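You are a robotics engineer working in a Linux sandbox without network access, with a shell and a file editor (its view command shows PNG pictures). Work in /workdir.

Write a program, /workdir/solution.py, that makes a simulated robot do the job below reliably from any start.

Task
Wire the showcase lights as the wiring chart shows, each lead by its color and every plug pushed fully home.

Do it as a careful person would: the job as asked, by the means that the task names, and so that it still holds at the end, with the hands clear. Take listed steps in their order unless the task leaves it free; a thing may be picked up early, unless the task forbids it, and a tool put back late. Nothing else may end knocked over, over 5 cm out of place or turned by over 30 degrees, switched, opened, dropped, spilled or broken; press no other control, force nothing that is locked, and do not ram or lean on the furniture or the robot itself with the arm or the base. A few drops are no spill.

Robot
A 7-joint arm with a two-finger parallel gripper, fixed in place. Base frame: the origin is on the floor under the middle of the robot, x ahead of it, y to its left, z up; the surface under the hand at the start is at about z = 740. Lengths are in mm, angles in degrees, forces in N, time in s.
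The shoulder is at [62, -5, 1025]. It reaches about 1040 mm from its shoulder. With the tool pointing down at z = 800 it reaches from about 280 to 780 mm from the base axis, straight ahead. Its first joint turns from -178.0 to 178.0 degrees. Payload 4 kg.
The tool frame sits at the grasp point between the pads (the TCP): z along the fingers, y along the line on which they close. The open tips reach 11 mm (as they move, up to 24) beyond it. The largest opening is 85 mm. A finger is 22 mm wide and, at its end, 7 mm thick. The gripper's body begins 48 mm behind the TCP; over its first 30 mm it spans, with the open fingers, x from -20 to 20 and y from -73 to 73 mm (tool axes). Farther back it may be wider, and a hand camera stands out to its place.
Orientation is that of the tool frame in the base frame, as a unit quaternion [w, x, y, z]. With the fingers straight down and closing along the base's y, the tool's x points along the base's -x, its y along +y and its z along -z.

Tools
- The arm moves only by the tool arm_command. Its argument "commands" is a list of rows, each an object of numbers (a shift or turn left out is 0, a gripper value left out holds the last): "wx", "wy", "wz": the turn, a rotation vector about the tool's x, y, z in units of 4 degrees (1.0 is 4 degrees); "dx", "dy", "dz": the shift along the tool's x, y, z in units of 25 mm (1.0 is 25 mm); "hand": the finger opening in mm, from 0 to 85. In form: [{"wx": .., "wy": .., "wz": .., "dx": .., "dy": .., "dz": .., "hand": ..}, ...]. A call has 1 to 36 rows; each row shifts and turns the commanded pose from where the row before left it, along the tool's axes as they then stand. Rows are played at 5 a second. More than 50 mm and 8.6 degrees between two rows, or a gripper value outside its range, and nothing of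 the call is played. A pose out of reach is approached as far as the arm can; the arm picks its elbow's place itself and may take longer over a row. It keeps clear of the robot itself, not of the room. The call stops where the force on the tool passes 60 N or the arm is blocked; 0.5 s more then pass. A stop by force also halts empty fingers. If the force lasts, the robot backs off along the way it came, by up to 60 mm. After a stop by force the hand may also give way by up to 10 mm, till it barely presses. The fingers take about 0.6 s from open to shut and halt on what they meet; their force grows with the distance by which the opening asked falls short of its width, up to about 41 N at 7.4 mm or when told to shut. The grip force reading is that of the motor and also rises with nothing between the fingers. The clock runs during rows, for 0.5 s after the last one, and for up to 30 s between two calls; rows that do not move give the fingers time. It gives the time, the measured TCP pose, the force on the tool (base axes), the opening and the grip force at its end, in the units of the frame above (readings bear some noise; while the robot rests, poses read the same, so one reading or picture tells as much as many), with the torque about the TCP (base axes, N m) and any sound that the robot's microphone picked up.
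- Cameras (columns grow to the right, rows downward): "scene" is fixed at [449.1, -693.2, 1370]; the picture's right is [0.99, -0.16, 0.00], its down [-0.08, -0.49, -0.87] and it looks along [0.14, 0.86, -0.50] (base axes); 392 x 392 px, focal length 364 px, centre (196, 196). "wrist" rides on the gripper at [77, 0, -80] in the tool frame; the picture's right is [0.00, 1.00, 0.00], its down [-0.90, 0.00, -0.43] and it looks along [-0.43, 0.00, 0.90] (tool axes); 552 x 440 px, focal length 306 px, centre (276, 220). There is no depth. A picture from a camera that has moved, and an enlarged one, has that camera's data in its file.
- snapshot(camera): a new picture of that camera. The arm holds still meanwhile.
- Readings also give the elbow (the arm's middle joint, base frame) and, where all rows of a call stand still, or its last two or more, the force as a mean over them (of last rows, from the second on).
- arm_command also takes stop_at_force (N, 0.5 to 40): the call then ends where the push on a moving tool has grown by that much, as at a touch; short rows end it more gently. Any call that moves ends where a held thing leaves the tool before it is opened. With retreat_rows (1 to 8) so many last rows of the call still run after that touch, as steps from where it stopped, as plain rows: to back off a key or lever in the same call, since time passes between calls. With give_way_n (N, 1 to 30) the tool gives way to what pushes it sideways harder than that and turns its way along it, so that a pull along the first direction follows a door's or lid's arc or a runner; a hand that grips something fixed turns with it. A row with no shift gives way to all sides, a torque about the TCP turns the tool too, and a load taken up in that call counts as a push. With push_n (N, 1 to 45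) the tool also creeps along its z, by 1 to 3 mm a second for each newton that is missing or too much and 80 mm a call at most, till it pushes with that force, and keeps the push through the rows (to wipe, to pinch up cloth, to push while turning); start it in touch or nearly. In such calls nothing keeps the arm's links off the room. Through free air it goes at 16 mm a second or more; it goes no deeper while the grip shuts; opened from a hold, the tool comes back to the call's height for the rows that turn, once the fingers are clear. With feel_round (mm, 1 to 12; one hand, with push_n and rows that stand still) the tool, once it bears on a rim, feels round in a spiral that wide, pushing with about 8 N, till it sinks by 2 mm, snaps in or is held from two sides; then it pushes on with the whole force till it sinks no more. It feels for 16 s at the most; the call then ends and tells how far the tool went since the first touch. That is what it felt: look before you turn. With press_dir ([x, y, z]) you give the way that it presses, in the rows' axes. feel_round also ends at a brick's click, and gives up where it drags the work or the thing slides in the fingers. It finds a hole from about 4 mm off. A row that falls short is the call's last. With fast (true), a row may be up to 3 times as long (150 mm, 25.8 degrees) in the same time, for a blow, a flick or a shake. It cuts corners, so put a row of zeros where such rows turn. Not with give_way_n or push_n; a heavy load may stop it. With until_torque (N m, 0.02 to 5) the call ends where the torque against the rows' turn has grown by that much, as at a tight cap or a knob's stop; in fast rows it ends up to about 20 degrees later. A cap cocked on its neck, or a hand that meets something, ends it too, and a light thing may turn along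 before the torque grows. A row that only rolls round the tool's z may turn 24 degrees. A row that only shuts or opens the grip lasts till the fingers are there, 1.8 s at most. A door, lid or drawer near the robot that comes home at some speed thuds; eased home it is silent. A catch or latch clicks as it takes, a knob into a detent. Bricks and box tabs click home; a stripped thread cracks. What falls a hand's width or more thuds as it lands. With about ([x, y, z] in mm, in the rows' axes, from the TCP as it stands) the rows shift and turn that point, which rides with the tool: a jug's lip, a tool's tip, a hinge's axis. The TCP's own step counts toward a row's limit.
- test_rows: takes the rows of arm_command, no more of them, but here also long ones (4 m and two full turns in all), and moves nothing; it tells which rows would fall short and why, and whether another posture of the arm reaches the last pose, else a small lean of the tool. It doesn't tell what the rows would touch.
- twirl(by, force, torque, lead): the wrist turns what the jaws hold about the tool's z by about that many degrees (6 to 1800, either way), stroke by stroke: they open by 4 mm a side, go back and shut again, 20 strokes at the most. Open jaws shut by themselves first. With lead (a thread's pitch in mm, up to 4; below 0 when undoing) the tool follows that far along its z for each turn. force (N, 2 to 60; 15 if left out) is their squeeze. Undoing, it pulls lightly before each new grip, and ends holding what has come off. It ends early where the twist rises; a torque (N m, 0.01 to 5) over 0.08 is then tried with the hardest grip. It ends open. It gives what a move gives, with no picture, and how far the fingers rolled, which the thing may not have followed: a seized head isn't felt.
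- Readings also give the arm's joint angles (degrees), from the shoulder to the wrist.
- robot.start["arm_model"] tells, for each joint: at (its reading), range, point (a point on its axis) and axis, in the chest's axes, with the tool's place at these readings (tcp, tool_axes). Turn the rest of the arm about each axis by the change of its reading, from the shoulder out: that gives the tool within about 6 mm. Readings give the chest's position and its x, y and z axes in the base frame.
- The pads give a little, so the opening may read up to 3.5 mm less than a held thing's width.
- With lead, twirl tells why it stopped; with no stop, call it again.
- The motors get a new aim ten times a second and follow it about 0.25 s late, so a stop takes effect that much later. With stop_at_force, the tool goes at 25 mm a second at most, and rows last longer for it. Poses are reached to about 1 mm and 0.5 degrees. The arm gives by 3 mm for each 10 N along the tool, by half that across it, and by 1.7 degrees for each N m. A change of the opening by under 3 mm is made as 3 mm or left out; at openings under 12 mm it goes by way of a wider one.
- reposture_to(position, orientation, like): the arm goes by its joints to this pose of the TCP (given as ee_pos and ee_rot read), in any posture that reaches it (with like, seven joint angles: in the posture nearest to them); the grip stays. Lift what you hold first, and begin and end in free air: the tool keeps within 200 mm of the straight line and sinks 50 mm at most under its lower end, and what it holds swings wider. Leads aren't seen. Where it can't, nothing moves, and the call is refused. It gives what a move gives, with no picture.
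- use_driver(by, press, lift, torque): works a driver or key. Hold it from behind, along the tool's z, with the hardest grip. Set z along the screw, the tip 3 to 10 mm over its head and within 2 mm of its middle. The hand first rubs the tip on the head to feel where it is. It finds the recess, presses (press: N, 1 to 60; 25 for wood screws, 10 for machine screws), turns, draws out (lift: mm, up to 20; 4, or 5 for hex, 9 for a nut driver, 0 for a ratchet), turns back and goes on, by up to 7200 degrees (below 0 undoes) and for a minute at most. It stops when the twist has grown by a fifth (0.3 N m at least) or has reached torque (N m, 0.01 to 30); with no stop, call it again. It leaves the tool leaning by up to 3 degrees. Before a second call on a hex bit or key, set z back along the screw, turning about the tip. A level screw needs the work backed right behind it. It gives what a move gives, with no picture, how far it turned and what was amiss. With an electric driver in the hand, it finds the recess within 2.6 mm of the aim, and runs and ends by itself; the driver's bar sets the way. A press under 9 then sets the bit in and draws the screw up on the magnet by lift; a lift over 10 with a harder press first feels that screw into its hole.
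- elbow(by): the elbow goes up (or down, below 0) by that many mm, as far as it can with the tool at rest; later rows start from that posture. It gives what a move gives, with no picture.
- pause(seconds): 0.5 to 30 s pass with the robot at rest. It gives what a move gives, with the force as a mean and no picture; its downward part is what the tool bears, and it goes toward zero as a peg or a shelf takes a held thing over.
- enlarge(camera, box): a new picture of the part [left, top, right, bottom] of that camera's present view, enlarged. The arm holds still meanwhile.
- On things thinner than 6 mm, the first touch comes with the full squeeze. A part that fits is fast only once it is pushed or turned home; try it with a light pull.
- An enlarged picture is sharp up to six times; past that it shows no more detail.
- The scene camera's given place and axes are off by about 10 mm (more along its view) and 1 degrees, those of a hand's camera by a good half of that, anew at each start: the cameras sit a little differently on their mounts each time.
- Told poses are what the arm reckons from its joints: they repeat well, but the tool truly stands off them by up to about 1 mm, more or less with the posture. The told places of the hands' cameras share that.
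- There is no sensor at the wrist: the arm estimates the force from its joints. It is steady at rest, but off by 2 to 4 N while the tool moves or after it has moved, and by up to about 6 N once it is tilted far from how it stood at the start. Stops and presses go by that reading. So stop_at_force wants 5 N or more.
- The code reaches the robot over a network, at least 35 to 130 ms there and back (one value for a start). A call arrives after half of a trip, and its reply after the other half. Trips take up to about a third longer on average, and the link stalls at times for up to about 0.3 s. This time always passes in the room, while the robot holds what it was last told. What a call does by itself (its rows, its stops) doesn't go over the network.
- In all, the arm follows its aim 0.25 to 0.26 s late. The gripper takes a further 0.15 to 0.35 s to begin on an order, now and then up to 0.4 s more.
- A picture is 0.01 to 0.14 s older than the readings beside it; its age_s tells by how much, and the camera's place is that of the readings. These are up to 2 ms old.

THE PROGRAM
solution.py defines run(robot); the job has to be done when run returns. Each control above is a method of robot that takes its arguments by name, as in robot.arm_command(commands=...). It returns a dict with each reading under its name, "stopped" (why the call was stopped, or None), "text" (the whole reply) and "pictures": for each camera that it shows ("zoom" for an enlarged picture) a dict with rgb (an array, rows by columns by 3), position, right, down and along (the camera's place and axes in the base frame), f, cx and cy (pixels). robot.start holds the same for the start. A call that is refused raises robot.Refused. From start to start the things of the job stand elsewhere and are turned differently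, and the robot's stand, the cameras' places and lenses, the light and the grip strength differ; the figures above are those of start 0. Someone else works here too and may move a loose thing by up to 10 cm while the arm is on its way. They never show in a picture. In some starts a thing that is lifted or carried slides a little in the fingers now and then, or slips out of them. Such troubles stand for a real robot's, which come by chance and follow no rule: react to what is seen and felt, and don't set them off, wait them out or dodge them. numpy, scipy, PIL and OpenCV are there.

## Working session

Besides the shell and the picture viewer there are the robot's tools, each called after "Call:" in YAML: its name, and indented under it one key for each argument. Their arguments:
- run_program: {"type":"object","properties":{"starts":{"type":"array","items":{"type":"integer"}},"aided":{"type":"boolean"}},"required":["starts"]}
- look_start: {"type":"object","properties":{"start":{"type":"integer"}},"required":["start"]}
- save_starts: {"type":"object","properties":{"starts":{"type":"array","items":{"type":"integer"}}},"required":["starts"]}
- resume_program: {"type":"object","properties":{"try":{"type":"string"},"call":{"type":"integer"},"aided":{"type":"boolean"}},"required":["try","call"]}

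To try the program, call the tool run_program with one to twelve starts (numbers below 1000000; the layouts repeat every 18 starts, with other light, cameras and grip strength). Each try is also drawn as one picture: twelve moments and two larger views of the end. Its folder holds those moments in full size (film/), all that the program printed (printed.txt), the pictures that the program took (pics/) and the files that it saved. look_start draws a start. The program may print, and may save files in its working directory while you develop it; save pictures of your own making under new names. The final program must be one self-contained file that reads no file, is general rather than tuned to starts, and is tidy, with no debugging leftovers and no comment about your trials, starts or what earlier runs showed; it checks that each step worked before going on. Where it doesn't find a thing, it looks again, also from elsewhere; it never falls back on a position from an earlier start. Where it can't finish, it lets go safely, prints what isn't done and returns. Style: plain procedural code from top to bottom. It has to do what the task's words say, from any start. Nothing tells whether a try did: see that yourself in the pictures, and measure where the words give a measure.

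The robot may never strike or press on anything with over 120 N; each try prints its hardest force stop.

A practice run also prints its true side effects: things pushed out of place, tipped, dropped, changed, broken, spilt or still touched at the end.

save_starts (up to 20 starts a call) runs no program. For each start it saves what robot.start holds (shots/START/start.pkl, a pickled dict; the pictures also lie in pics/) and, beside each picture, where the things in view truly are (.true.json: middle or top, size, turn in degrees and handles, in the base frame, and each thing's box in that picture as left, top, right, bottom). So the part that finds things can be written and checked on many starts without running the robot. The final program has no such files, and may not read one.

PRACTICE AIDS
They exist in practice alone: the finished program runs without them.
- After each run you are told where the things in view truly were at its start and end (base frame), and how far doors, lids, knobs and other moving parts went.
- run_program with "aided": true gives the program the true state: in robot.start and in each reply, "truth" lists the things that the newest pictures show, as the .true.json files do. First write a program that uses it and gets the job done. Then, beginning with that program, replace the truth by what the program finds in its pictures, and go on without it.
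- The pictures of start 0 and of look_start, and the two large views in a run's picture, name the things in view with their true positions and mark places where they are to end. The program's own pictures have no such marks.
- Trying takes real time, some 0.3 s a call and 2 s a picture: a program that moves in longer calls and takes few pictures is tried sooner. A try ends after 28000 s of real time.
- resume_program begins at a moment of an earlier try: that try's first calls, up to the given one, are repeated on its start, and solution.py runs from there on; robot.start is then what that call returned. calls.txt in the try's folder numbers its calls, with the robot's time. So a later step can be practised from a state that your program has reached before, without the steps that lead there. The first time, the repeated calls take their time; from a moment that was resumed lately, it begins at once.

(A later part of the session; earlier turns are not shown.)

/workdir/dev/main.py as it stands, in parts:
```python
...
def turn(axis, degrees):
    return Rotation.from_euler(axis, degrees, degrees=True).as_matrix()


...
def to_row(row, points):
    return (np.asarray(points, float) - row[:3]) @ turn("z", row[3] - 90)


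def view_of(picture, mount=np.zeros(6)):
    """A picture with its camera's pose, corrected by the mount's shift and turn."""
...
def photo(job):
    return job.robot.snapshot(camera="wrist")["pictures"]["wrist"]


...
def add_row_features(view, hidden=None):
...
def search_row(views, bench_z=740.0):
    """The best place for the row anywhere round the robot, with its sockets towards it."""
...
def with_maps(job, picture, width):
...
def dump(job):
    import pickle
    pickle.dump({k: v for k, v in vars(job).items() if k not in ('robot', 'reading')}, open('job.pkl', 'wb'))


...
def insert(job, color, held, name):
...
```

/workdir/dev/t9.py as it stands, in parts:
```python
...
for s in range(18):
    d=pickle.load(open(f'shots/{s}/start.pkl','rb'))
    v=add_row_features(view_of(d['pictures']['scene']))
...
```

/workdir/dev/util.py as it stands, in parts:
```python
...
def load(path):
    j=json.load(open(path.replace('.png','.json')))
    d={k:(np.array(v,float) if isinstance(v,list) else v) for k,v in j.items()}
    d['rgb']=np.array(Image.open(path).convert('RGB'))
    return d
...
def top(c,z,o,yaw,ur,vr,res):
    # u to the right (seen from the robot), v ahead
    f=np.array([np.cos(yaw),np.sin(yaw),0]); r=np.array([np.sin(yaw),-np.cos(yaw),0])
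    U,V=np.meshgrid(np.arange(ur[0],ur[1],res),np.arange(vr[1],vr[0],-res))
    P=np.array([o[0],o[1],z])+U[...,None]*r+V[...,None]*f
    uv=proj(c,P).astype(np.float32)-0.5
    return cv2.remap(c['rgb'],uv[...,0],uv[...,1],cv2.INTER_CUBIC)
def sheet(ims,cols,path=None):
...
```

```bash
cd /workdir; cat runs/008_start0/log.txt
```

```text
[2] posture [22.1, 20.7, 7.6, 81.6, -2.7, 77.9, -150.5] 6.7
[3] straight [21.8, 13.5, 6.1, 123.8, -16.1, 8.0, -163.6]
[4] posture [31.4, 13.6, 17.4, 124.2, 146.9, -8.9, 32.7] 19.7
[5] home [38.3, 22.3, 32.0, 81.8, 168.1, -79.5, 37.7] 22.2
[21] coarse [459.  418.  772.3  44. ] [459.3 376.4 772.3  45. ] 0.53 [ 2.75  6.25 14.58  0.    0.    0.  ] 0.56
[21] fit [460.71 376.25 772.01  44.96] [ 2.92  6.83 14.34  0.42 -0.14 -0.08] [2, 4, 4, 4, 4, 4, 3, 4, 3, 2] [34.   34.    0.04  0.08] [64.3, 20.2, 40.1, 110.0, 158.1, -46.6, 31.2]
[21] dev [0.2 0.1 0.2] dist 872.0
[23] == black [([74.0, -69.0], 10, 0.81)]
[25] hover black [ 74.  -68.5 -25.8] 6 lean 0.0 0.0 score 0.81 0.85 ('err', [0.5, -0.6, 0.2], 0, 'tilt', 90, 'z', 746.0)
[29] grip [ 0.1 -0.2  0.   0.   0.   2.6] [-1.7, -1.4, 1.6] [-1.9, -1.2, 1.5] 13.2 41.1 [52.7, 47.3, 29.5, 98.4, 147.9, -42.9, 43.4]
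[30] held [-1.4 -0.  20.1] [-0.58  0.37  1.44 -0.   -0.05 -0.  ] 25 0.57 13.2 ('err', [0.7, 0.1, -0.7], -1, 'tilt', 90, 'z', 747.0)
[33] held [-1.4 -0.  20.1] [ 2.11 -0.14 -1.41 -0.    0.07  0.  ] 27 0.64 12.8 ('err', [1.0, -0.9, 0.0], 0, 'tilt', 90, 'z', 772.0)
[33] socket 0.25 [0. 0. 0.] camoff [-0.73 -0.38 -0.22] [44.1, 49.4, 32.3, 87.4, 148.9, -52.2, 43.7]
[34] before [-0.1 -1.5  0.4] [-1.6, -2.0, 0.0]
[35] pushed [ 0.  15.6 -0.6] [ 0.  -4.  -0.5] 63.8 ['mean force: [-7.32, -6.42, 0.03]', 'the tool went since the first touch: [7.6, 7.6, 0.9]', 'heard: snap', 'stopped in row 10: it sank and bears again, or is held from two sides; the commanded pose is now the measured one']
[36] opened [-0.1 15.5 -0.6] ['mean force: [-1.44, -1.59, -0.25]']
[38] seated [ 1.01 -0.04  0.   -0.49  0.    0.  ] 13 0.11 ('err', [0.5, 0.2, 1.1], 0, 'tilt', 89, 'z', 771.0)
[40] == red [([204.0, -97.0], 0, 1.0), ([140.0, -92.0], 0, 0.94)]
[42] hover red [140.  -94.4 -25.8] -2 lean 0.0 0.0 score 0.87 0.74 ('err', [1.4, 0.5, 0.2], 1, 'tilt', 90, 'z', 746.0)
[46] grip [-0.1 -0.1 -0.   0.   0.  -0.3] [-1.3, 0.4, 0.4] [-1.2, 0.3, 0.5] 12.8 40.7 [44.6, 46.6, 29.8, 100.3, 147.0, -42.0, 45.9]
[47] held [-1.3 -0.  20.2] [ 2.26 -0.29 -2.85 -0.    0.13  0.  ] 23 0.53 12.8 ('err', [0.9, -0.2, -0.5], 0, 'tilt', 90, 'z', 747.0)
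[50] held [-1.3 -0.  20.2] [ 2.6  -2.99 -2.73  0.    0.19  0.  ] 22 0.29 12.8 ('err', [1.8, -0.1, 0.1], 0, 'tilt', 90, 'z', 772.0)
[50] socket 0.0 [ 0.  0. -0.] camoff [-0.83 -0.15 -0.24] [61.8, 47.5, 34.6, 93.2, 150.2, -48.8, 26.0]
[51] before [ 41.5 -19.5   3.1] [6.7, -8.9, -1.6]
[52] pushed [61.8 28.2 -3. ] [-0.8 -6.   1.9] 93.2 ['mean force: [-2.01, -12.84, 0.43]', 'the tool went since the first touch: [40.5, 12.1, -5.4]', 'stops so far: 1', 'stopped in row 10: it sank and bears again, or is held from two sides; the commanded pose is now the measured one']
[53] opened [58.7 24.1 -4.1] ['mean force: [-3.62, -1.98, 0.03]', 'stops so far: 1']
[55] seated [0. 0. 0. 0. 0. 0.] 0 0.0 ('err', [-12.1, 57.3, 28.7], 7, 'tilt', 90, 'z', 746.0)
[57] == red [([199.0, -91.0], -50, 0.99)]
[59] hover red [198.7 -92.4 -25.8] -54 lean 0.0 0.0 score 0.99 0.89 ('err', [0.4, 0.5, 0.2], 0, 'tilt', 90, 'z', 746.0)
[63] grip [-0.2 -0.3 -0.  -0.   0.  -0.4] [-0.5, -0.3, 0.0] [-0.4, -0.2, 0.1] 12.8 40.7 [43.9, 51.5, 40.5, 95.0, 138.1, -49.8, 5.9]
[64] held [-1.7 -0.  20.6] [ 2.5  -0.14 -2.22 -0.    0.19  0.  ] 27 0.64 12.8 ('err', [0.5, 0.2, -0.6], 0, 'tilt', 90, 'z', 747.0)
[67] held [-1.7 -0.  20.6] [ 2.92 -0.13 -2.46  0.    0.14  0.  ] 26 0.62 13.2 ('err', [0.2, -0.5, -0.7], 0, 'tilt', 90, 'z', 772.0)
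[67] socket 0.32 [-0. -0. -0.] camoff [-0.85  0.    0.01] [48.3, 48.0, 29.7, 89.4, 151.4, -50.5, 36.7]
[68] before [ 0.3 -1.7  0.1] [-2.7, -1.0, -1.1]
[69] pushed [-0.1 11.  -0. ] [-0.4 -2.8 -0.5] 119.1 ['mean force: [-8.4, -6.45, 1.52]', 'the tool went since the first touch: [6.1, 5.8, 0.9]', 'heard: snap', 'stops so far: 1', 'stopped in row 10: it sank and bears again, or is held from two sides; the commanded pose is now the measured one']
[70] opened [-0.1 11.  -0.1] ['mean force: [-1.66, -1.24, -0.31]', 'stops so far: 1']
[72] seated [ 0.78  0.3   0.   -0.26  0.    0.  ] 77 0.64 ('err', [0.5, -0.0, 0.0], 0, 'tilt', 87, 'z', 772.0)
[74] == blue [([241.0, -53.0], -10, 0.98), ([304.0, -66.0], -10, 0.97)]
[76] hover blue [304.4 -67.5 -25.8] -12 lean 0.0 0.0 score 0.99 0.82 ('err', [1.2, 0.4, 0.2], 0, 'tilt', 90, 'z', 746.0)
[80] grip [ 0.  -0.3 -0.  -0.   0.   0. ] [-0.8, -0.1, 2.0] [-1.0, -0.5, 2.6] 12.8 41.1 [28.1, 56.1, 32.6, 77.7, 147.4, -55.5, 44.0]
[81] held [-1.5 -0.  20.4] [ 2.37 -0.16 -2.59 -0.    0.17  0.  ] 29 0.66 12.8 ('err', [0.9, -0.1, -0.4], 1, 'tilt', 90, 'z', 747.0)
[84] held [-1.5 -0.  20.4] [ 2.63 -0.13 -2.88 -0.    0.12  0.  ] 27 0.63 12.8 ('err', [1.3, -0.0, 0.1], 0, 'tilt', 91, 'z', 772.0)
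[84] socket 0.28 [ 0.  0. -0.] camoff [-0.8  -0.21 -0.1 ] [26.3, 56.7, 30.9, 68.8, 150.5, -61.8, 51.4]
[85] before [-0.6 -1.9 -0.2] [-2.3, -1.4, 0.3]
[86] pushed [ 0.3 11.4 -0.5] [ 1.1 -2.9  0.3] 143.5 ['mean force: [-8.39, -5.75, 0.63]', 'the tool went since the first touch: [6.3, 5.6, 0.8]', 'heard: snap', 'stops so far: 1', 'stopped in row 10: it sank and bears again, or is held from two sides; the commanded pose is now the measured one']
[87] opened [ 0.1 11.9 -1.2] ['mean force: [-0.84, -2.18, 0.75]', 'stops so far: 1']
[89] seated [ 1.08  0.16 -0.    0.04  0.    0.  ] 100 0.83 ('err', [-0.4, 0.3, 0.1], 0, 'tilt', 88, 'z', 772.0)
[91] == blue [([243.0, -52.0], 0, 0.98)]
[93] hover blue [242.6 -52.3 -25.8] 3 lean 0.0 0.0 score 1.0 0.83 ('err', [0.3, 0.3, 0.2], 0, 'tilt', 90, 'z', 746.0)
[97] grip [-0.  -0.2 -0.   0.   0.   0.1] [-0.2, -0.8, 2.8] [-0.1, -0.7, 2.9] 13.2 40.1 [33.3, 53.8, 29.6, 81.9, 149.8, -52.4, 52.7]
[98] held [-1.3  0.  19.7] [ 2.5  -0.21 -2.83 -0.    0.17  0.  ] 28 0.65 13.2 ('err', [0.4, 0.0, -0.7], 0, 'tilt', 90, 'z', 747.0)
[101] held [-1.3  0.  19.7] [ 2.71 -0.17 -2.95 -0.    0.12  0.  ] 27 0.64 12.8 ('err', [0.0, 0.0, 0.1], 0, 'tilt', 90, 'z', 772.0)
[101] socket 0.31 [ 0. -0.  0.] camoff [-0.51  0.56 -0.27] [38.1, 51.5, 31.5, 82.0, 149.9, -54.8, 46.3]
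[102] before [ 0.7 -2.1 -0.1] [-2.0, -1.2, 0.9]
[103] pushed [-1.1  7.4 -1.1] [-2.  -9.1 -2.9] 181.6 ['mean force: [-6.5, -6.75, 0.16]', 'the tool went since the first touch: [1.6, 3.2, 0.2]', 'stops so far: 1']
[104] opened [-1.1  7.4 -1.1] ['mean force: [-0.92, -1.8, -1.51]', 'stops so far: 1']
[106] seated [-4.4  -0.08 -0.   -1.52  0.    0.  ] 100 0.83 ('err', [4.7, 0.4, 2.0], 0, 'tilt', 93, 'z', 770.0)
[108] == yellow [([420.0, -140.0], -20, 0.96), ([479.0, -168.0], -30, 0.92)]
[110] hover yellow [ 421.1 -140.7  -25.8] -25 lean 0.0 0.0 score 0.92 0.79 ('err', [0.4, -0.4, 0.2], 0, 'tilt', 90, 'z', 746.0)
[114] grip [ 0.6  0.1 -0.  -0.   0.  -0.3] [-1.1, -0.4, 0.7] [-0.8, -0.5, 0.9] 13.2 40.9 [15.2, 59.0, 35.8, 72.5, 144.3, -59.3, 45.2]
[115] held [-2.4  0.  19. ] [ 1.5  -0.13 -1.23 -0.    0.14  0.  ] 21 0.54 13.2 ('err', [1.1, -0.5, -0.6], 0, 'tilt', 90, 'z', 747.0)
[118] held [-2.4  0.  19. ] [ 2.27 -0.14 -2.23 -0.    0.19  0.  ] 20 0.53 12.8 ('err', [0.9, -0.2, -0.7], 0, 'tilt', 90, 'z', 773.0)
[118] socket 0.33 [ 0. -0. -0.] camoff [-0.77 -0.09 -0.15] [22.2, 60.0, 32.2, 61.7, 149.5, -65.8, 53.5]
[119] before [ 0.4 -2.4 -0.3] [-1.5, -1.1, 0.8]
[120] pushed [ 0.3 11.6 -0.6] [-1.3 -3.  -0.5] 207.3 ['mean force: [-8.71, -5.66, 1.19]', 'the tool went since the first touch: [6.9, 6.4, 0.8]', 'heard: snap', 'stops so far: 1', 'stopped in row 10: it sank and bears again, or is held from two sides; the commanded pose is now the measured one']
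[121] opened [ 0.2 12.1 -1.1] ['mean force: [-1.46, -0.78, 0.31]', 'stops so far: 1']
[123] seated [ 0.8   0.23  0.   -0.45  0.   -0.  ] 77 0.64 ('err', [-0.4, 0.1, 0.1], 0, 'tilt', 87, 'z', 772.0)
[125] == yellow [([481.0, -160.0], -70, 0.97)]
[127] hover yellow [ 481.9 -160.4  -25.8] -71 lean 4.0 0.0 score 0.99 0.8 ('err', [-0.5, -0.2, 0.2], 0, 'tilt', 90, 'z', 746.0)
[131] grip [ 0.4 -0.1 -0.  -0.   0.  -0.1] [-1.8, -0.9, 3.4] [-1.3, 0.6, 0.7] 13.2 40.8 [13.6, 62.7, 44.5, 68.8, 136.1, -61.1, 6.7]
[132] held [-2.1 -0.  21.1] [ 2.65 -0.08 -1.35  0.    0.15  0.  ] 25 0.61 13.2 ('err', [0.3, -0.5, -0.6], 0, 'tilt', 91, 'z', 747.0)
[135] held [-2.1 -0.  21.1] [ 3.   -0.39 -1.57 -0.    0.23  0.  ] 23 0.55 13.2 ('err', [-0.0, -0.1, 0.0], 1, 'tilt', 91, 'z', 772.0)
[135] socket 0.46 [ 0.  0. -0.] camoff [-0.2  -0.36 -0.29] [13.2, 68.0, 37.5, 47.3, 150.6, -55.6, 57.1]
[136] before [ 0.3 -2.   0.6] [-2.0, -0.9, -1.0]
[137] pushed [ 0.8 10.8 -0.5] [ 0.1 -3.6 -0.1] 234.3 ['mean force: [-9.06, -5.76, -0.23]', 'the tool went since the first touch: [6.7, 6.1, 0.9]', 'heard: snap', 'stops so far: 1', 'stopped in row 10: it sank and bears again, or is held from two sides; the commanded pose is now the measured one']
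[138] opened [ 0.5 11.2 -1.4] ['mean force: [-1.46, -2.17, 0.55]', 'stops so far: 1']
[140] seated [ 0.82 -0.1  -0.    0.34  0.    0.  ] 72 0.6 ('err', [-0.5, -0.1, -0.1], 0, 'tilt', 88, 'z', 772.0)
[142] == green [([427.0, -68.0], 20, 0.97), ([490.0, -52.0], 10, 0.96)]
[144] hover green [428.6 -71.6 -25.8] 15 lean 0.0 0.0 score 0.97 0.84 ('err', [0.1, 0.3, 0.2], 0, 'tilt', 90, 'z', 746.0)
[148] grip [ 0.8 -0.4 -0.  -0.   0.  -0.1] [-1.7, 0.2, 1.5] [-1.5, -0.1, 1.4] 12.8 40.6 [13.8, 64.3, 31.0, 56.1, 149.2, -66.3, 74.0]
[149] held [-2.1 -0.  19.6] [ 2.37 -0.14 -3.41 -0.    0.22  0.  ] 27 0.64 12.8 ('err', [1.4, -0.3, -0.5], 0, 'tilt', 90, 'z', 747.0)
[152] held [-2.1 -0.  19.6] [ 2.69 -0.19 -3.71 -0.    0.17  0.  ] 26 0.62 12.8 ('err', [1.4, -0.4, 0.1], 0, 'tilt', 89, 'z', 772.0)
[152] socket 0.34 [ 0.  0. -0.] camoff [-0.37 -0.1  -0.17] [15.5, 67.0, 36.3, 46.0, 147.6, -72.1, 55.3]
[153] before [ 0.5 -2.4  0.5] [-0.2, -2.7, -0.6]
[154] pushed [ 0.4 11.7  0.2] [-1.6 -3.3 -0.3] 258.6 ['mean force: [-8.68, -5.57, 0.6]', 'the tool went since the first touch: [6.3, 5.6, 0.6]', 'heard: snap', 'stops so far: 1', 'stopped in row 10: it sank and bears again, or is held from two sides; the commanded pose is now the measured one']
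[155] opened [ 0.7 12.  -0.6] ['mean force: [-2.24, -0.65, 0.21]', 'stops so far: 1']
[157] seated [ 1.02  0.2   0.    0.96  0.   -0.  ] 102 0.85 ('err', [-0.4, -0.2, -0.0], 0, 'tilt', 87, 'z', 772.0)
[159] == green [([490.0, -51.0], 10, 0.97)]
[161] hover green [490.9 -54.1 -25.8] 13 lean 24.0 0.0 score 1.0 0.82 ('err', [0.5, 0.1, 0.2], 0, 'tilt', 90, 'z', 746.0)
[165] grip [ 1.4  0.3 -0.   0.   0.   0.1] [-1.2, -0.4, 1.3] [-0.8, -0.6, 1.3] 13.2 40.5 [-2.9, 64.8, 20.7, 56.6, 131.6, -60.8, 94.2]
[166] held [-2.6  0.  25.8] [ 1.4  -0.25 -1.32 -0.    0.76  0.  ] 38 0.72 13.2 ('err', [1.9, -0.7, -0.8], 1, 'tilt', 90, 'z', 747.0)
[169] held [-2.6  0.  25.8] [ 2.35 -0.27 -1.79 -0.    0.56  0.  ] 36 0.69 12.8 ('err', [2.1, -0.3, -0.1], 0, 'tilt', 90, 'z', 771.0)
[169] socket 0.97 [0.15 0.   0.29] camoff [0.08 0.64 0.17] [-2.4, 69.5, 28.5, 46.2, 129.0, -43.5, 86.2]
[170] before [ 0.2 -2.   0.3] [-2.3, -0.6, -0.5]
[171] pushed [ 0.7 14.9  1.5] [-1.5 -4.  -0.4] 287.5 ['mean force: [-10.4, -5.2, -0.07]', 'the tool went since the first touch: [6.5, 6.0, 2.7]', 'heard: snap', 'stops so far: 1', 'stopped in row 10: it sank and bears again, or is held from two sides; the commanded pose is now the measured one']
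[172] opened [ 0.4 15.4  0.7] ['mean force: [-2.22, -1.98, 0.59]', 'stops so far: 1']
[174] seated [ 1.25 -0.29 -0.    0.74  0.    0.  ] 94 0.78 ('err', [0.2, 0.3, -0.0], 0, 'tilt', 87, 'z', 772.0)
[178] real time 212
```

View /workdir/runs/008_start0/film.png

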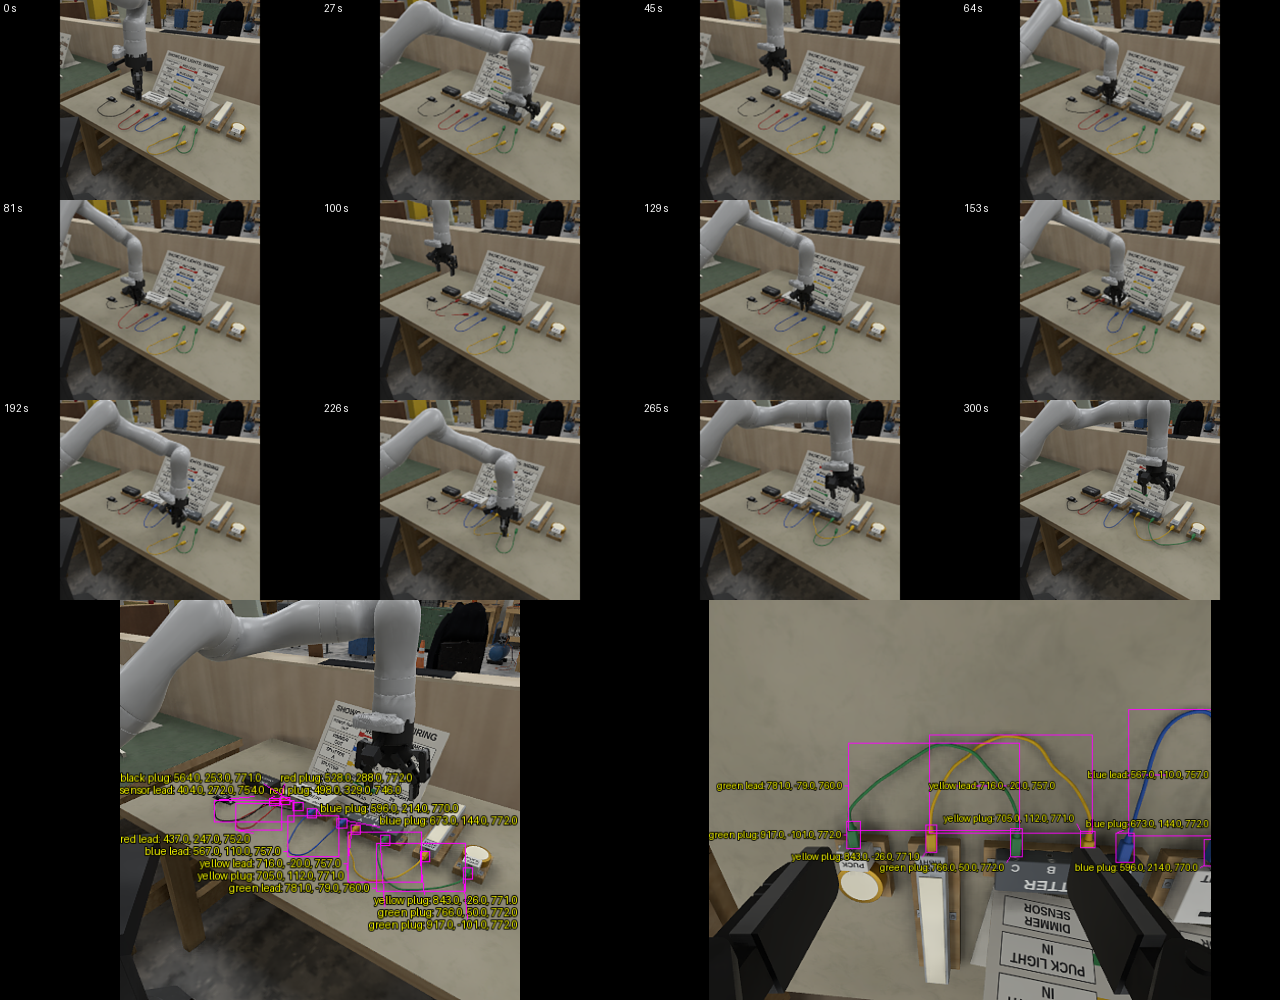

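```bash
cd /workdir; cat > dev/calls.py <<'E'
import pickle,sys,numpy as np
sys.path.insert(0,'/workdir/dev')
from main import to_row,turn
from scipy.spatial.transform import Rotation
d=sys.argv[1]; a,b=int(sys.argv[2]),int(sys.argv[3])
calls=pickle.load(open(f'runs/{d}/calls.pkl','rb')); job=pickle.load(open(f'runs/{d}/job.pkl','rb'))
K=('clock','ee_pos','ee_rot','ft_force','moment','width','finger_force','joint angles','elbow','chest position','chest axes',"joints allow a turn about the tool's z of")
R=turn('z',job['row'][3]-90)
for i,(n,kw,r) in enumerate(calls,1):
    if a<=i<=b:
        o={k:v for k,v in kw.items() if k!='commands'}
        if 'ee_pos' in r:
            print(i,n,len(kw.get('commands',[])),o,'t',r['clock'],'p',to_row(job['row'],r['ee_pos']).round(1),'F',(np.array(r['ft_force'])@R).round(1),'w',r['width'],r['finger_force'],[l for l in r['text'].split('\n') if l.split(':')[0] not in K])
        else: print(i,n,o,r['text'][:80].replace('\n',' '))
E
python dev/calls.py 008_start0 47 55; python dev/calls.py 008_start0 100 106; ls runs/008_start0/pics | head -60 | tr '\n' ' '; ls runs/008_start0/film
```

```text
47 enlarge {'camera': 'wrist', 'box': [193, 234, 343, 354]} 3.67 times; it has an f, cx and cy of its own
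48 arm_command 5 {} t 80.5 p [139.7 -95.3  39. ] F [ 0.7 -1.  -0.9] w 12.8 41.4 ['mean force: [-0.31, -1.06, -0.94]']
49 arm_command 13 {} t 83.7 p [ 32.9 -42.3  20.3] F [40.  -4.3  0. ] w 12.8 40.8 ['mean force: [25.42, -31.42, -0.21]']
50 enlarge {'camera': 'wrist', 'box': [193, 234, 343, 354]} 3.67 times; it has an f, cx and cy of its own
51 arm_command 7 {} t 85.8 p [ 40.2 -44.   23.5] F [11.  -1.5 -1.6] w 12.8 40.7 ['stops so far: 1', 'stopped in row 6: the arm was blocked; the commanded pose is now the measured one']
52 arm_command 10 {'push_n': 22, 'feel_round': 4, 'press_dir': [-0.9988355109079545, 0.04814144437241245, -0.0031659884686165178]} t 93.2 p [60.6  3.7 17.4] F [-0.8 -6.   1.9] w 12.8 40.9 ['mean force: [-2.01, -12.84, 0.43]', 'the tool went since the first touch: [40.5, 12.1, -5.4]', 'stops so far: 1', 'stopped in row 10: it sank and bears again, or is held from two sides; the commanded pose is now the measured one']
53 arm_command 3 {} t 95.5 p [57.4 -0.4 16.3] F [-1.4 -4.7  0.1] w 25.5 0.0 ['mean force: [-3.62, -1.98, 0.03]', 'stops so far: 1']
54 arm_command 6 {} t 97.3 p [63.5 -7.5 58.8] F [ 5.6 -5.7 -5. ] w 26.5 2.2 ['mean force: [0.23, -8.11, -5.09]', 'stops so far: 1']
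55 snapshot {'camera': 'wrist'} taken
100 arm_command 7 {} t 162.3 p [209.6 -39.1  19.8] F [ 0.7 -1.   1.7] w 12.8 40.5 ['mean force: [-0.17, -1.02, 1.43]', 'stops so far: 1']
101 enlarge {'camera': 'wrist', 'box': [193, 235, 343, 355]} 3.67 times; it has an f, cx and cy of its own
102 arm_command 4 {} t 163.9 p [211.3 -27.5  19.8] F [-0.6 -2.3  0.9] w 12.8 40.8 ['mean force: [-1.89, -1.38, 0.73]', 'stops so far: 1']
103 arm_command 10 {'push_n': 22, 'feel_round': 4, 'press_dir': [-0.9999860617631039, -0.003766444089638871, 0.0037000241130770587]} t 181.6 p [209.5 -18.   18.8] F [-2.  -9.1 -2.9] w 12.8 40.2 ['mean force: [-6.5, -6.75, 0.16]', 'the tool went since the first touch: [1.6, 3.2, 0.2]', 'stops so far: 1']
104 arm_command 3 {} t 183.6 p [209.5 -18.   18.8] F [ 0.8 -1.8 -1.5] w 25.5 0.1 ['mean force: [-0.92, -1.8, -1.51]', 'stops so far: 1']
105 arm_command 6 {} t 185.4 p [211.3 -24.5  66.3] F [ 0.1  0.5 -1.1] w 25.5 0.2 ['mean force: [0.49, 0.69, -1.1]', 'stops so far: 1']
106 snapshot {'camera': 'wrist'} taken
000_scene.json 000_scene.png 000_wrist.json 000_wrist.png 009_wrist.json 009_wrist.png 012_wrist.json 012_wrist.png 014_wrist.json 014_wrist.png 016_wrist.json 016_wrist.png 019_wrist.json 019_wrist.png 021_wrist.json 021_wrist.png 023_wrist.json 023_wrist.png 026_wrist.json 026_wrist.png 029_wrist.json 029_wrist.png 031_wrist.json 031_wrist.png 035_wrist.json 035_wrist.png 037_zoom.json 037_zoom.png 041_zoom.json 041_zoom.png 047_wrist.json 047_wrist.png 050_wrist.json 050_wrist.png 052_wrist.json 052_wrist.png 056_wrist.json 056_wrist.png 058_zoom.json 058_zoom.png 062_zoom.json 062_zoom.png 069_wrist.json 069_wrist.png 072_wrist.json 072_wrist.png 074_wrist.json 074_wrist.png 078_wrist.json 078_wrist.png 080_zoom.json 080_zoom.png 084_zoom.json 084_zoom.png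 090_wrist.json 090_wrist.png 092_wrist.json 092_wrist.png 095_wrist.json 095_wrist.png 00_0s.png
01_27s.png
02_45s.png
03_64s.png
04_81s.png
05_100s.png
06_129s.png
07_153s.png
08_192s.png
09_226s.png
10_265s.png
11_300s.png
```

```bash
cd /workdir; python - <<'E'
import sys; sys.path.insert(0,'dev')
from util import *
d='runs/008_start0/pics/'
sheet([load(d+n+'.png')['rgb'] for n in ('050_wrist','052_wrist','062_zoom','069_wrist','072_wrist','041_zoom')],3,'view/a.png')
E
```

```text
(no output)
```

View /workdir/view/a.png

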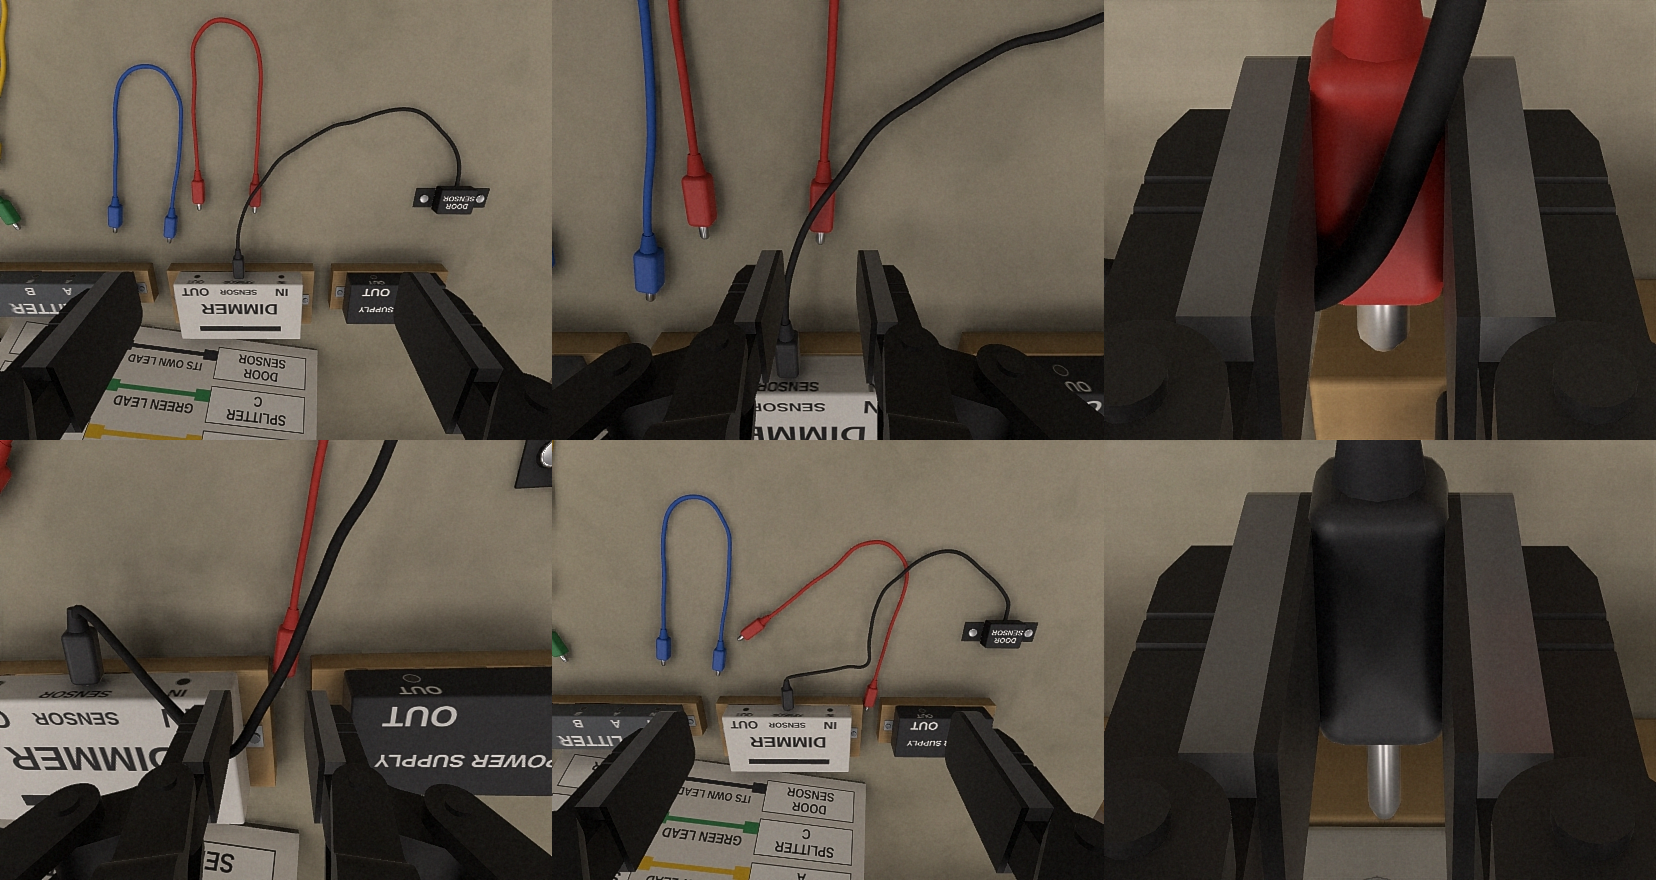

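```bash
cd /workdir; cat > dev/t11.py <<'E'
import sys,pickle,json; sys.path.insert(0,'dev')
from main import *
from util import *
import os
rows={}
if os.path.exists('dev/rows.pkl'): rows=pickle.load(open('dev/rows.pkl','rb'))
ims=[]
for s in range(18):
    st=pickle.load(open(f'shots/{s}/start.pkl','rb'))
    if s not in rows:
        sc,row=search_row([add_row_features(view_of(st['pictures']['scene']))]); rows[s]=row
    row=rows[s]
    tr=json.load(open(f'shots/{s}/pics/000_scene.true.json'))['things']
    out=[]
    for t in tr:
        if 'plug' in t['name']:
            p=to_row(row,t['centre']); out.append(f"{t['name'][:2]}({p[0]:.0f},{p[1]:.0f},{(t['yaw']+90-row[3]+180)%360-180:.0f})")
    print(s,round(row[3]),' '.join(out))
    im=top(st['pictures']['scene'],744,row[:2],np.radians(row[3]),(-180,760),(-330,30),1.8)
    cv2.putText(im,str(s),(5,20),0,0.7,(255,255,255),2)
    ims.append(im)
pickle.dump(rows,open('dev/rows.pkl','wb'))
sheet(ims,3,'view/a.png')
E
python dev/t11.py
```

```text
0 44 re(173,-121,-2) re(237,-123,-2) bl(274,-79,-11) bl(337,-92,-11) ye(454,-162,-24) ye(513,-188,-24) gr(461,-92,16) gr(524,-75,16) bl(106,-94,7)
1 45 re(170,-60,-20) re(230,-81,-20) bl(276,-71,10) bl(338,-60,10) ye(377,-192,13) ye(439,-178,13) gr(562,-129,26) gr(619,-101,26) bl(85,-102,0)
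2 44 re(148,-30,13) re(210,-19,14) bl(322,-13,-38) bl(349,-46,-25) ye(382,-146,-4) ye(446,-151,-4) gr(538,-162,-17) gr(599,-181,-17) bl(82,-88,-4)
3 46 re(109,-150,-4) re(174,-154,-4) bl(181,-84,11) bl(243,-73,11) ye(372,-108,-40) ye(421,-149,-40) gr(514,-193,-32) gr(569,-227,-32) bl(61,-108,-2)
4 44 re(149,-64,-10) re(212,-75,-10) bl(264,-139,-9) bl(326,-149,-9) ye(309,-49,-31) ye(364,-82,-31) gr(564,-152,38) gr(615,-113,38) bl(77,-87,1)
5 0 re(171,-99,-25) re(229,-126,-25) bl(291,-139,3) bl(356,-136,3) ye(413,-105,-30) ye(469,-136,-30) gr(528,-143,23) gr(588,-118,23) bl(47,-97,8)
6 45 re(171,-68,34) re(224,-32,34) bl(241,-172,23) bl(300,-147,23) ye(310,-77,28) ye(366,-47,28) gr(497,-197,13) gr(559,-183,13) bl(67,-99,-3)
7 45 re(167,-105,0) re(230,-105,0) bl(299,-113,-6) bl(363,-119,-6) ye(385,-31,-36) ye(437,-68,-36) gr(534,-158,-33) gr(587,-193,-33) bl(91,-60,-4)
8 45 re(188,-86,3) re(252,-82,3) bl(330,-109,9) bl(393,-99,9) ye(461,-101,-15) ye(523,-117,-14) gr(551,-206,-34) gr(603,-241,-34) bl(94,-110,-5)
9 91 re(127,-70,23) re(185,-45,23) bl(145,-201,19) bl(206,-180,19) ye(333,-69,-31) ye(387,-102,-31) gr(534,-104,-39) gr(585,-144,-39) bl(36,-60,-6)
10 44 re(138,-66,26) re(196,-39,26) bl(255,-96,5) bl(319,-92,4) ye(363,-21,7) ye(427,-13,7) gr(516,-152,-27) gr(573,-181,-26) bl(89,-75,4)
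11 45 re(147,-130,2) re(212,-128,2) bl(316,-46,31) bl(370,-12,31) ye(434,-101,11) ye(497,-88,11) gr(512,-3,-6) gr(576,-10,-6) bl(65,-43,-7)
12 46 re(140,-38,16) re(201,-21,16) bl(142,-145,-20) bl(205,-168,-21) ye(369,-156,-30) ye(424,-187,-30) gr(475,-80,19) gr(536,-59,19) bl(72,-106,2)
13 45 re(134,-111,-26) re(191,-140,-26) bl(267,-147,-31) bl(322,-179,-31) ye(383,-166,4) ye(446,-161,4) gr(436,-84,36) gr(488,-47,36) bl(75,-92,8)
14 45 re(99,-21,-20) re(159,-43,-20) bl(260,-91,-24) bl(318,-117,-24) ye(378,-127,-1) ye(442,-129,-1) gr(477,-25,-28) gr(534,-55,-28) bl(28,-56,1)
15 1 re(84,-90,27) re(142,-60,27) bl(202,-113,3) bl(266,-110,2) ye(432,-71,38) ye(482,-31,38) gr(406,-220,-7) gr(470,-228,-7) bl(33,-75,3)
16 45 re(132,-48,-7) re(196,-55,-7) bl(328,-33,12) bl(390,-19,12) ye(295,-203,-4) ye(360,-207,-4) gr(498,-224,25) gr(556,-198,25) bl(48,-49,-4)
17 46 re(153,-47,11) re(216,-35,11) bl(188,-151,-4) bl(252,-155,-4) ye(379,-176,12) ye(441,-163,12) gr(516,-151,15) gr(579,-134,15) bl(120,-124,3)
```

View /workdir/view/a.png

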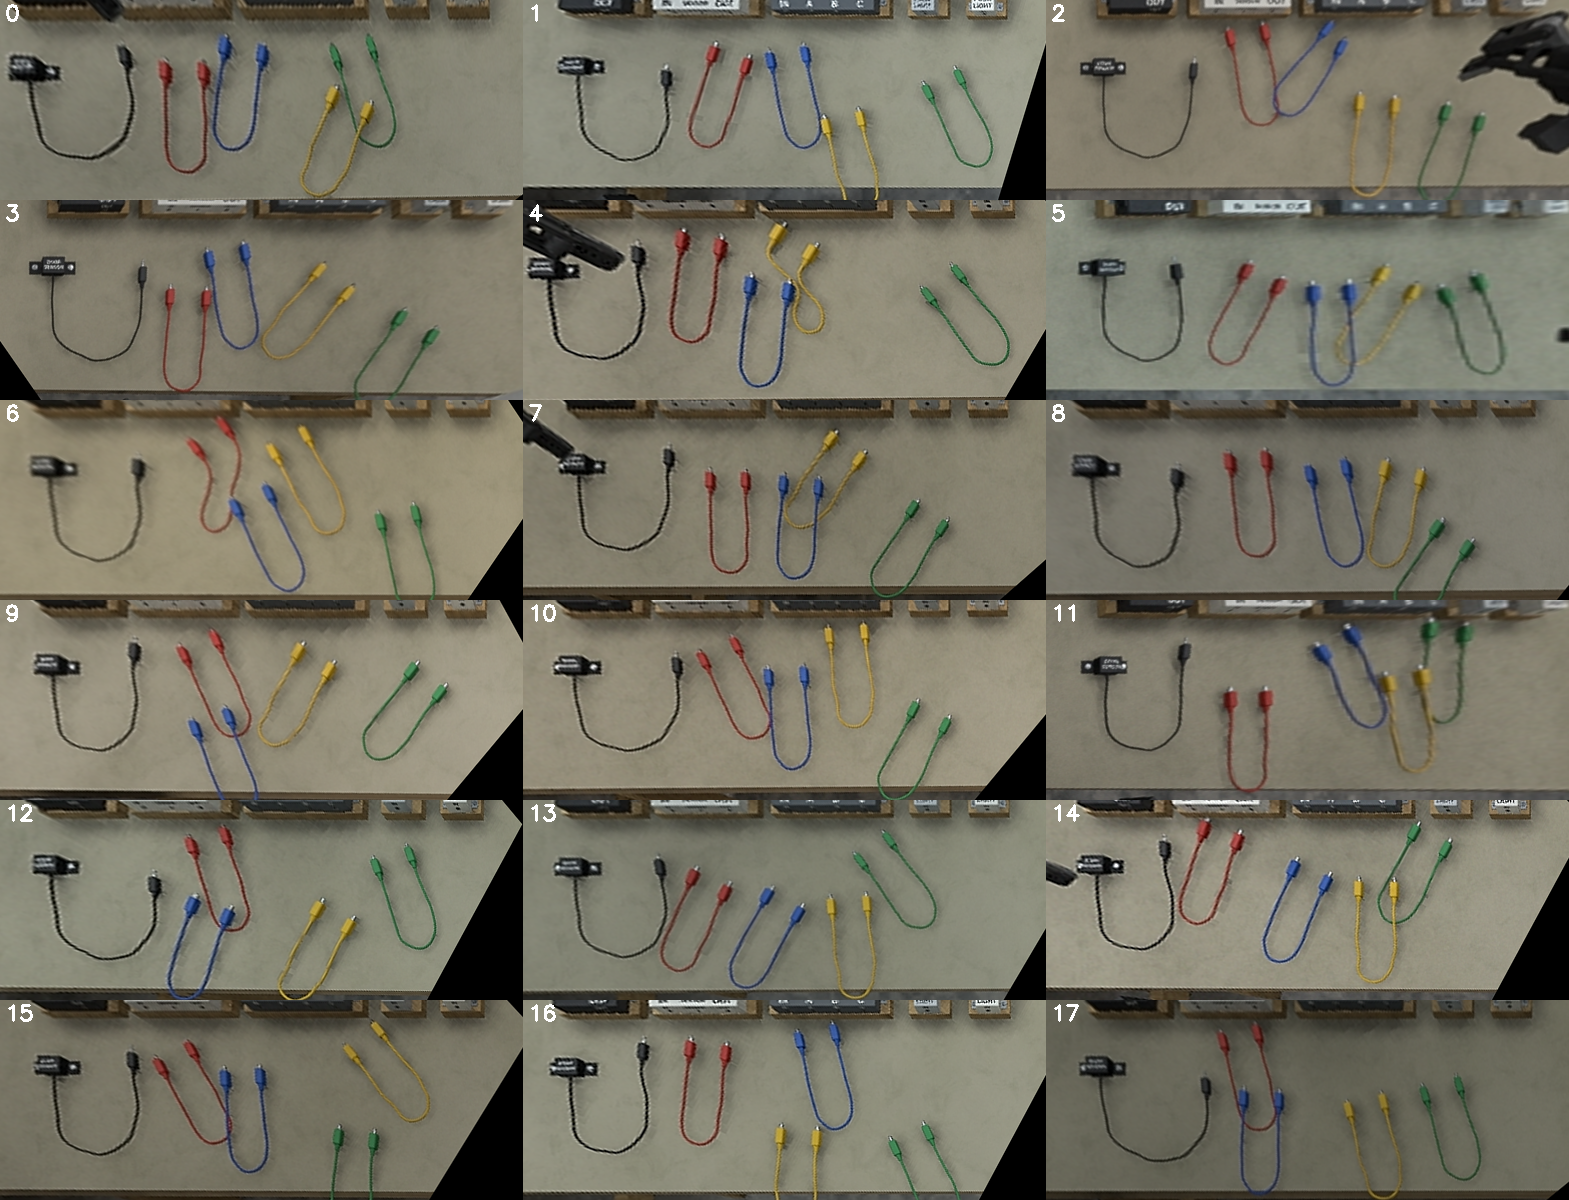

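```bash
cd /workdir; cat > dev/t12.py <<'E'
import sys,pickle,glob; sys.path.insert(0,'dev')
from main import *
from util import load,sheet
d='runs/008_start0/'
job=SimpleNamespace(**pickle.load(open(d+'job.pkl','rb')))
fs=sorted(glob.glob(d+'pics/*.png')); print([f[-13:-4] for f in fs])
def cm(rgb,bench,k):
    level = cv2.GaussianBlur(rgb.astype(np.float32), (0, 0), 0.6) / bench.astype(np.float32)
    top=level.max(2)
    lit=np.clip(cv2.morphologyEx(top,cv2.MORPH_CLOSE,np.ones((k,k))),0.7,1.0)
    return top,top/lit
ims=[]
for n,w in (('029_wrist',85),('031_wrist',26),('035_wrist',26),('047_wrist',26)):
    p=load(d+'pics/'+n+'.png'); v=with_maps(job,p,w)
    t,r=cm(p['rgb'],job.bench_rgb,45)
    ims+= [p['rgb'],(np.nan_to_num(v.maps['black'],nan=.3)*255).astype(np.uint8),cv2.applyColorMap((np.clip(r,0,1)*255).astype(np.uint8),cv2.COLORMAP_JET)[...,::-1]]
    print(job.bench_rgb)
S=sheet(ims,3); cv2.imwrite('view/a.png',cv2.resize(S,None,fx=.8,fy=.8,interpolation=cv2.INTER_AREA)[...,::-1])
E
python dev/t12.py
```

```text
['000_scene', '000_wrist', '009_wrist', '012_wrist', '014_wrist', '016_wrist', '019_wrist', '021_wrist', '023_wrist', '026_wrist', '029_wrist', '031_wrist', '035_wrist', '/037_zoom', '/041_zoom', '047_wrist', '050_wrist', '052_wrist', '056_wrist', '/058_zoom', '/062_zoom', '069_wrist', '072_wrist', '074_wrist', '078_wrist', '/080_zoom', '/084_zoom', '090_wrist', '092_wrist', '095_wrist', '098_wrist', '/100_zoom', '/104_zoom', '110_wrist', '112_wrist', '115_wrist', '118_wrist', '/120_zoom', '/124_zoom', '130_wrist', '132_wrist', '135_wrist', '138_wrist', '/140_zoom', '/143_zoom', '149_wrist', '152_wrist', '154_wrist', '157_wrist', '/159_zoom', '/163_zoom', '169_wrist', '171_wrist', '173_wrist', '176_wrist', '/178_zoom', '/182_zoom', '187_wrist', '190_wrist',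 '192_wrist', '195_wrist', '/197_zoom', '/200_zoom', '206_wrist', '209_wrist', '211_wrist']
[115.30078  105.706055  89.31445 ]
[109.72266 100.34375  85.1709 ]
[98.33203 88.40332 75.125  ]
[114.84375 105.16016  89.83594]
```

View /workdir/view/a.png

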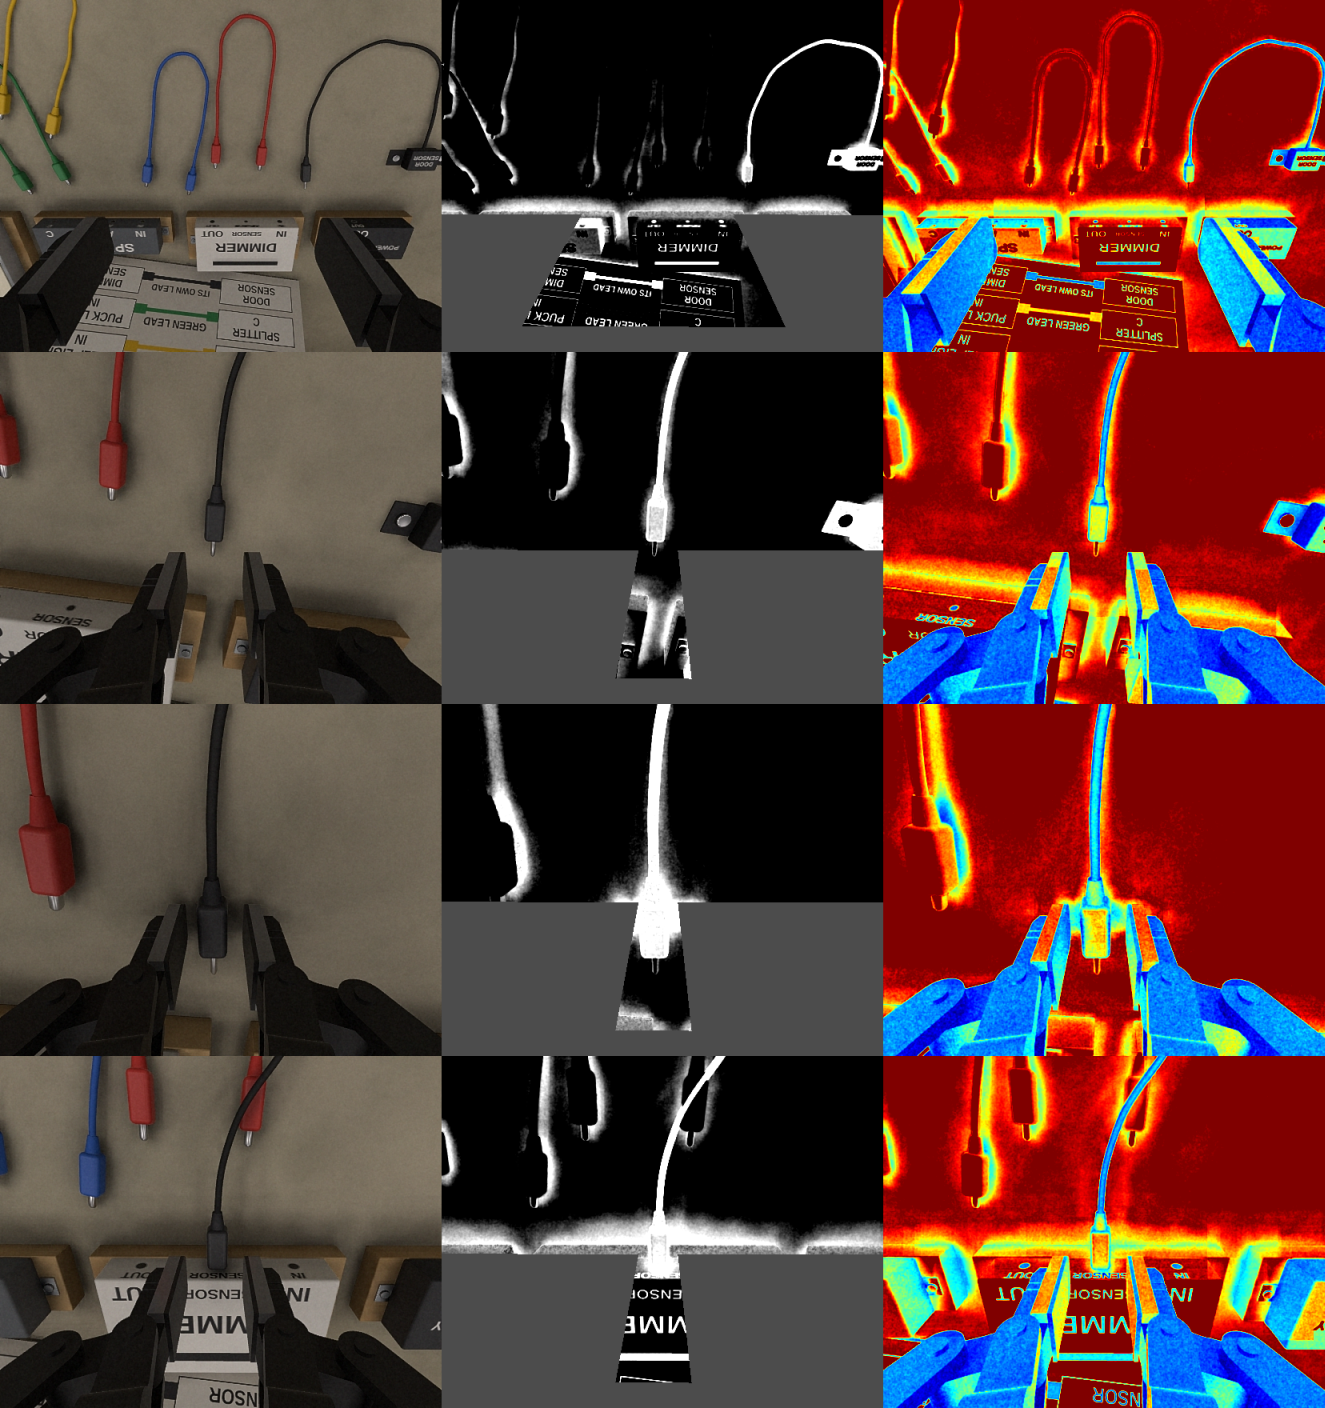

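```bash
cd /workdir; cat > dev/t12.py <<'E'
import sys,pickle,glob; sys.path.insert(0,'dev')
from main import *
from util import load,sheet
def cm(rgb,bench):
    level = cv2.GaussianBlur(rgb.astype(np.float32), (0, 0), 0.9) / bench.astype(np.float32)
    r,g,b=np.moveaxis(level,2,0)
    return level.max(2),(b-r)/(level.mean(2)+.05)
ims=[]
for d,n,w in (('008_start0','029_wrist',85),('008_start0','035_wrist',26),('008_start0','047_wrist',26),('007_start4',-1,85),('007_start9',-1,85),('006_start5',0,85)):
    d='runs/'+d+'/'
    if not isinstance(n,str): n=sorted(glob.glob(d+'pics/*wrist.png'))[n][-13:-4]
    p=load(d+'pics/'+n+'.png')
    bench=np.median(p['rgb'][:200].reshape(-1,3),axis=0)
    t,c=cm(p['rgb'],bench)
    m=np.clip((.8-t)/.2,0,1)*np.clip((c-.05)/.1,0,1)*np.clip((.5-c)/.15,0,1)
    ims+= [i[:300] for i in (p['rgb'],cv2.applyColorMap((np.clip(c+.5,0,1)*255).astype(np.uint8),cv2.COLORMAP_JET)[...,::-1],(m*255).astype(np.uint8))]
    print(bench)
S=sheet(ims,3); cv2.imwrite('view/a.png',cv2.resize(S,None,fx=.8,fy=.8,interpolation=cv2.INTER_AREA)[...,::-1])
E
python dev/t12.py
```

```text
[118. 108.  91.]
[104.  94.  80.]
[114. 104.  89.]
[130. 127. 111.]
[130. 130. 114.]
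[131. 130. 116.]
```

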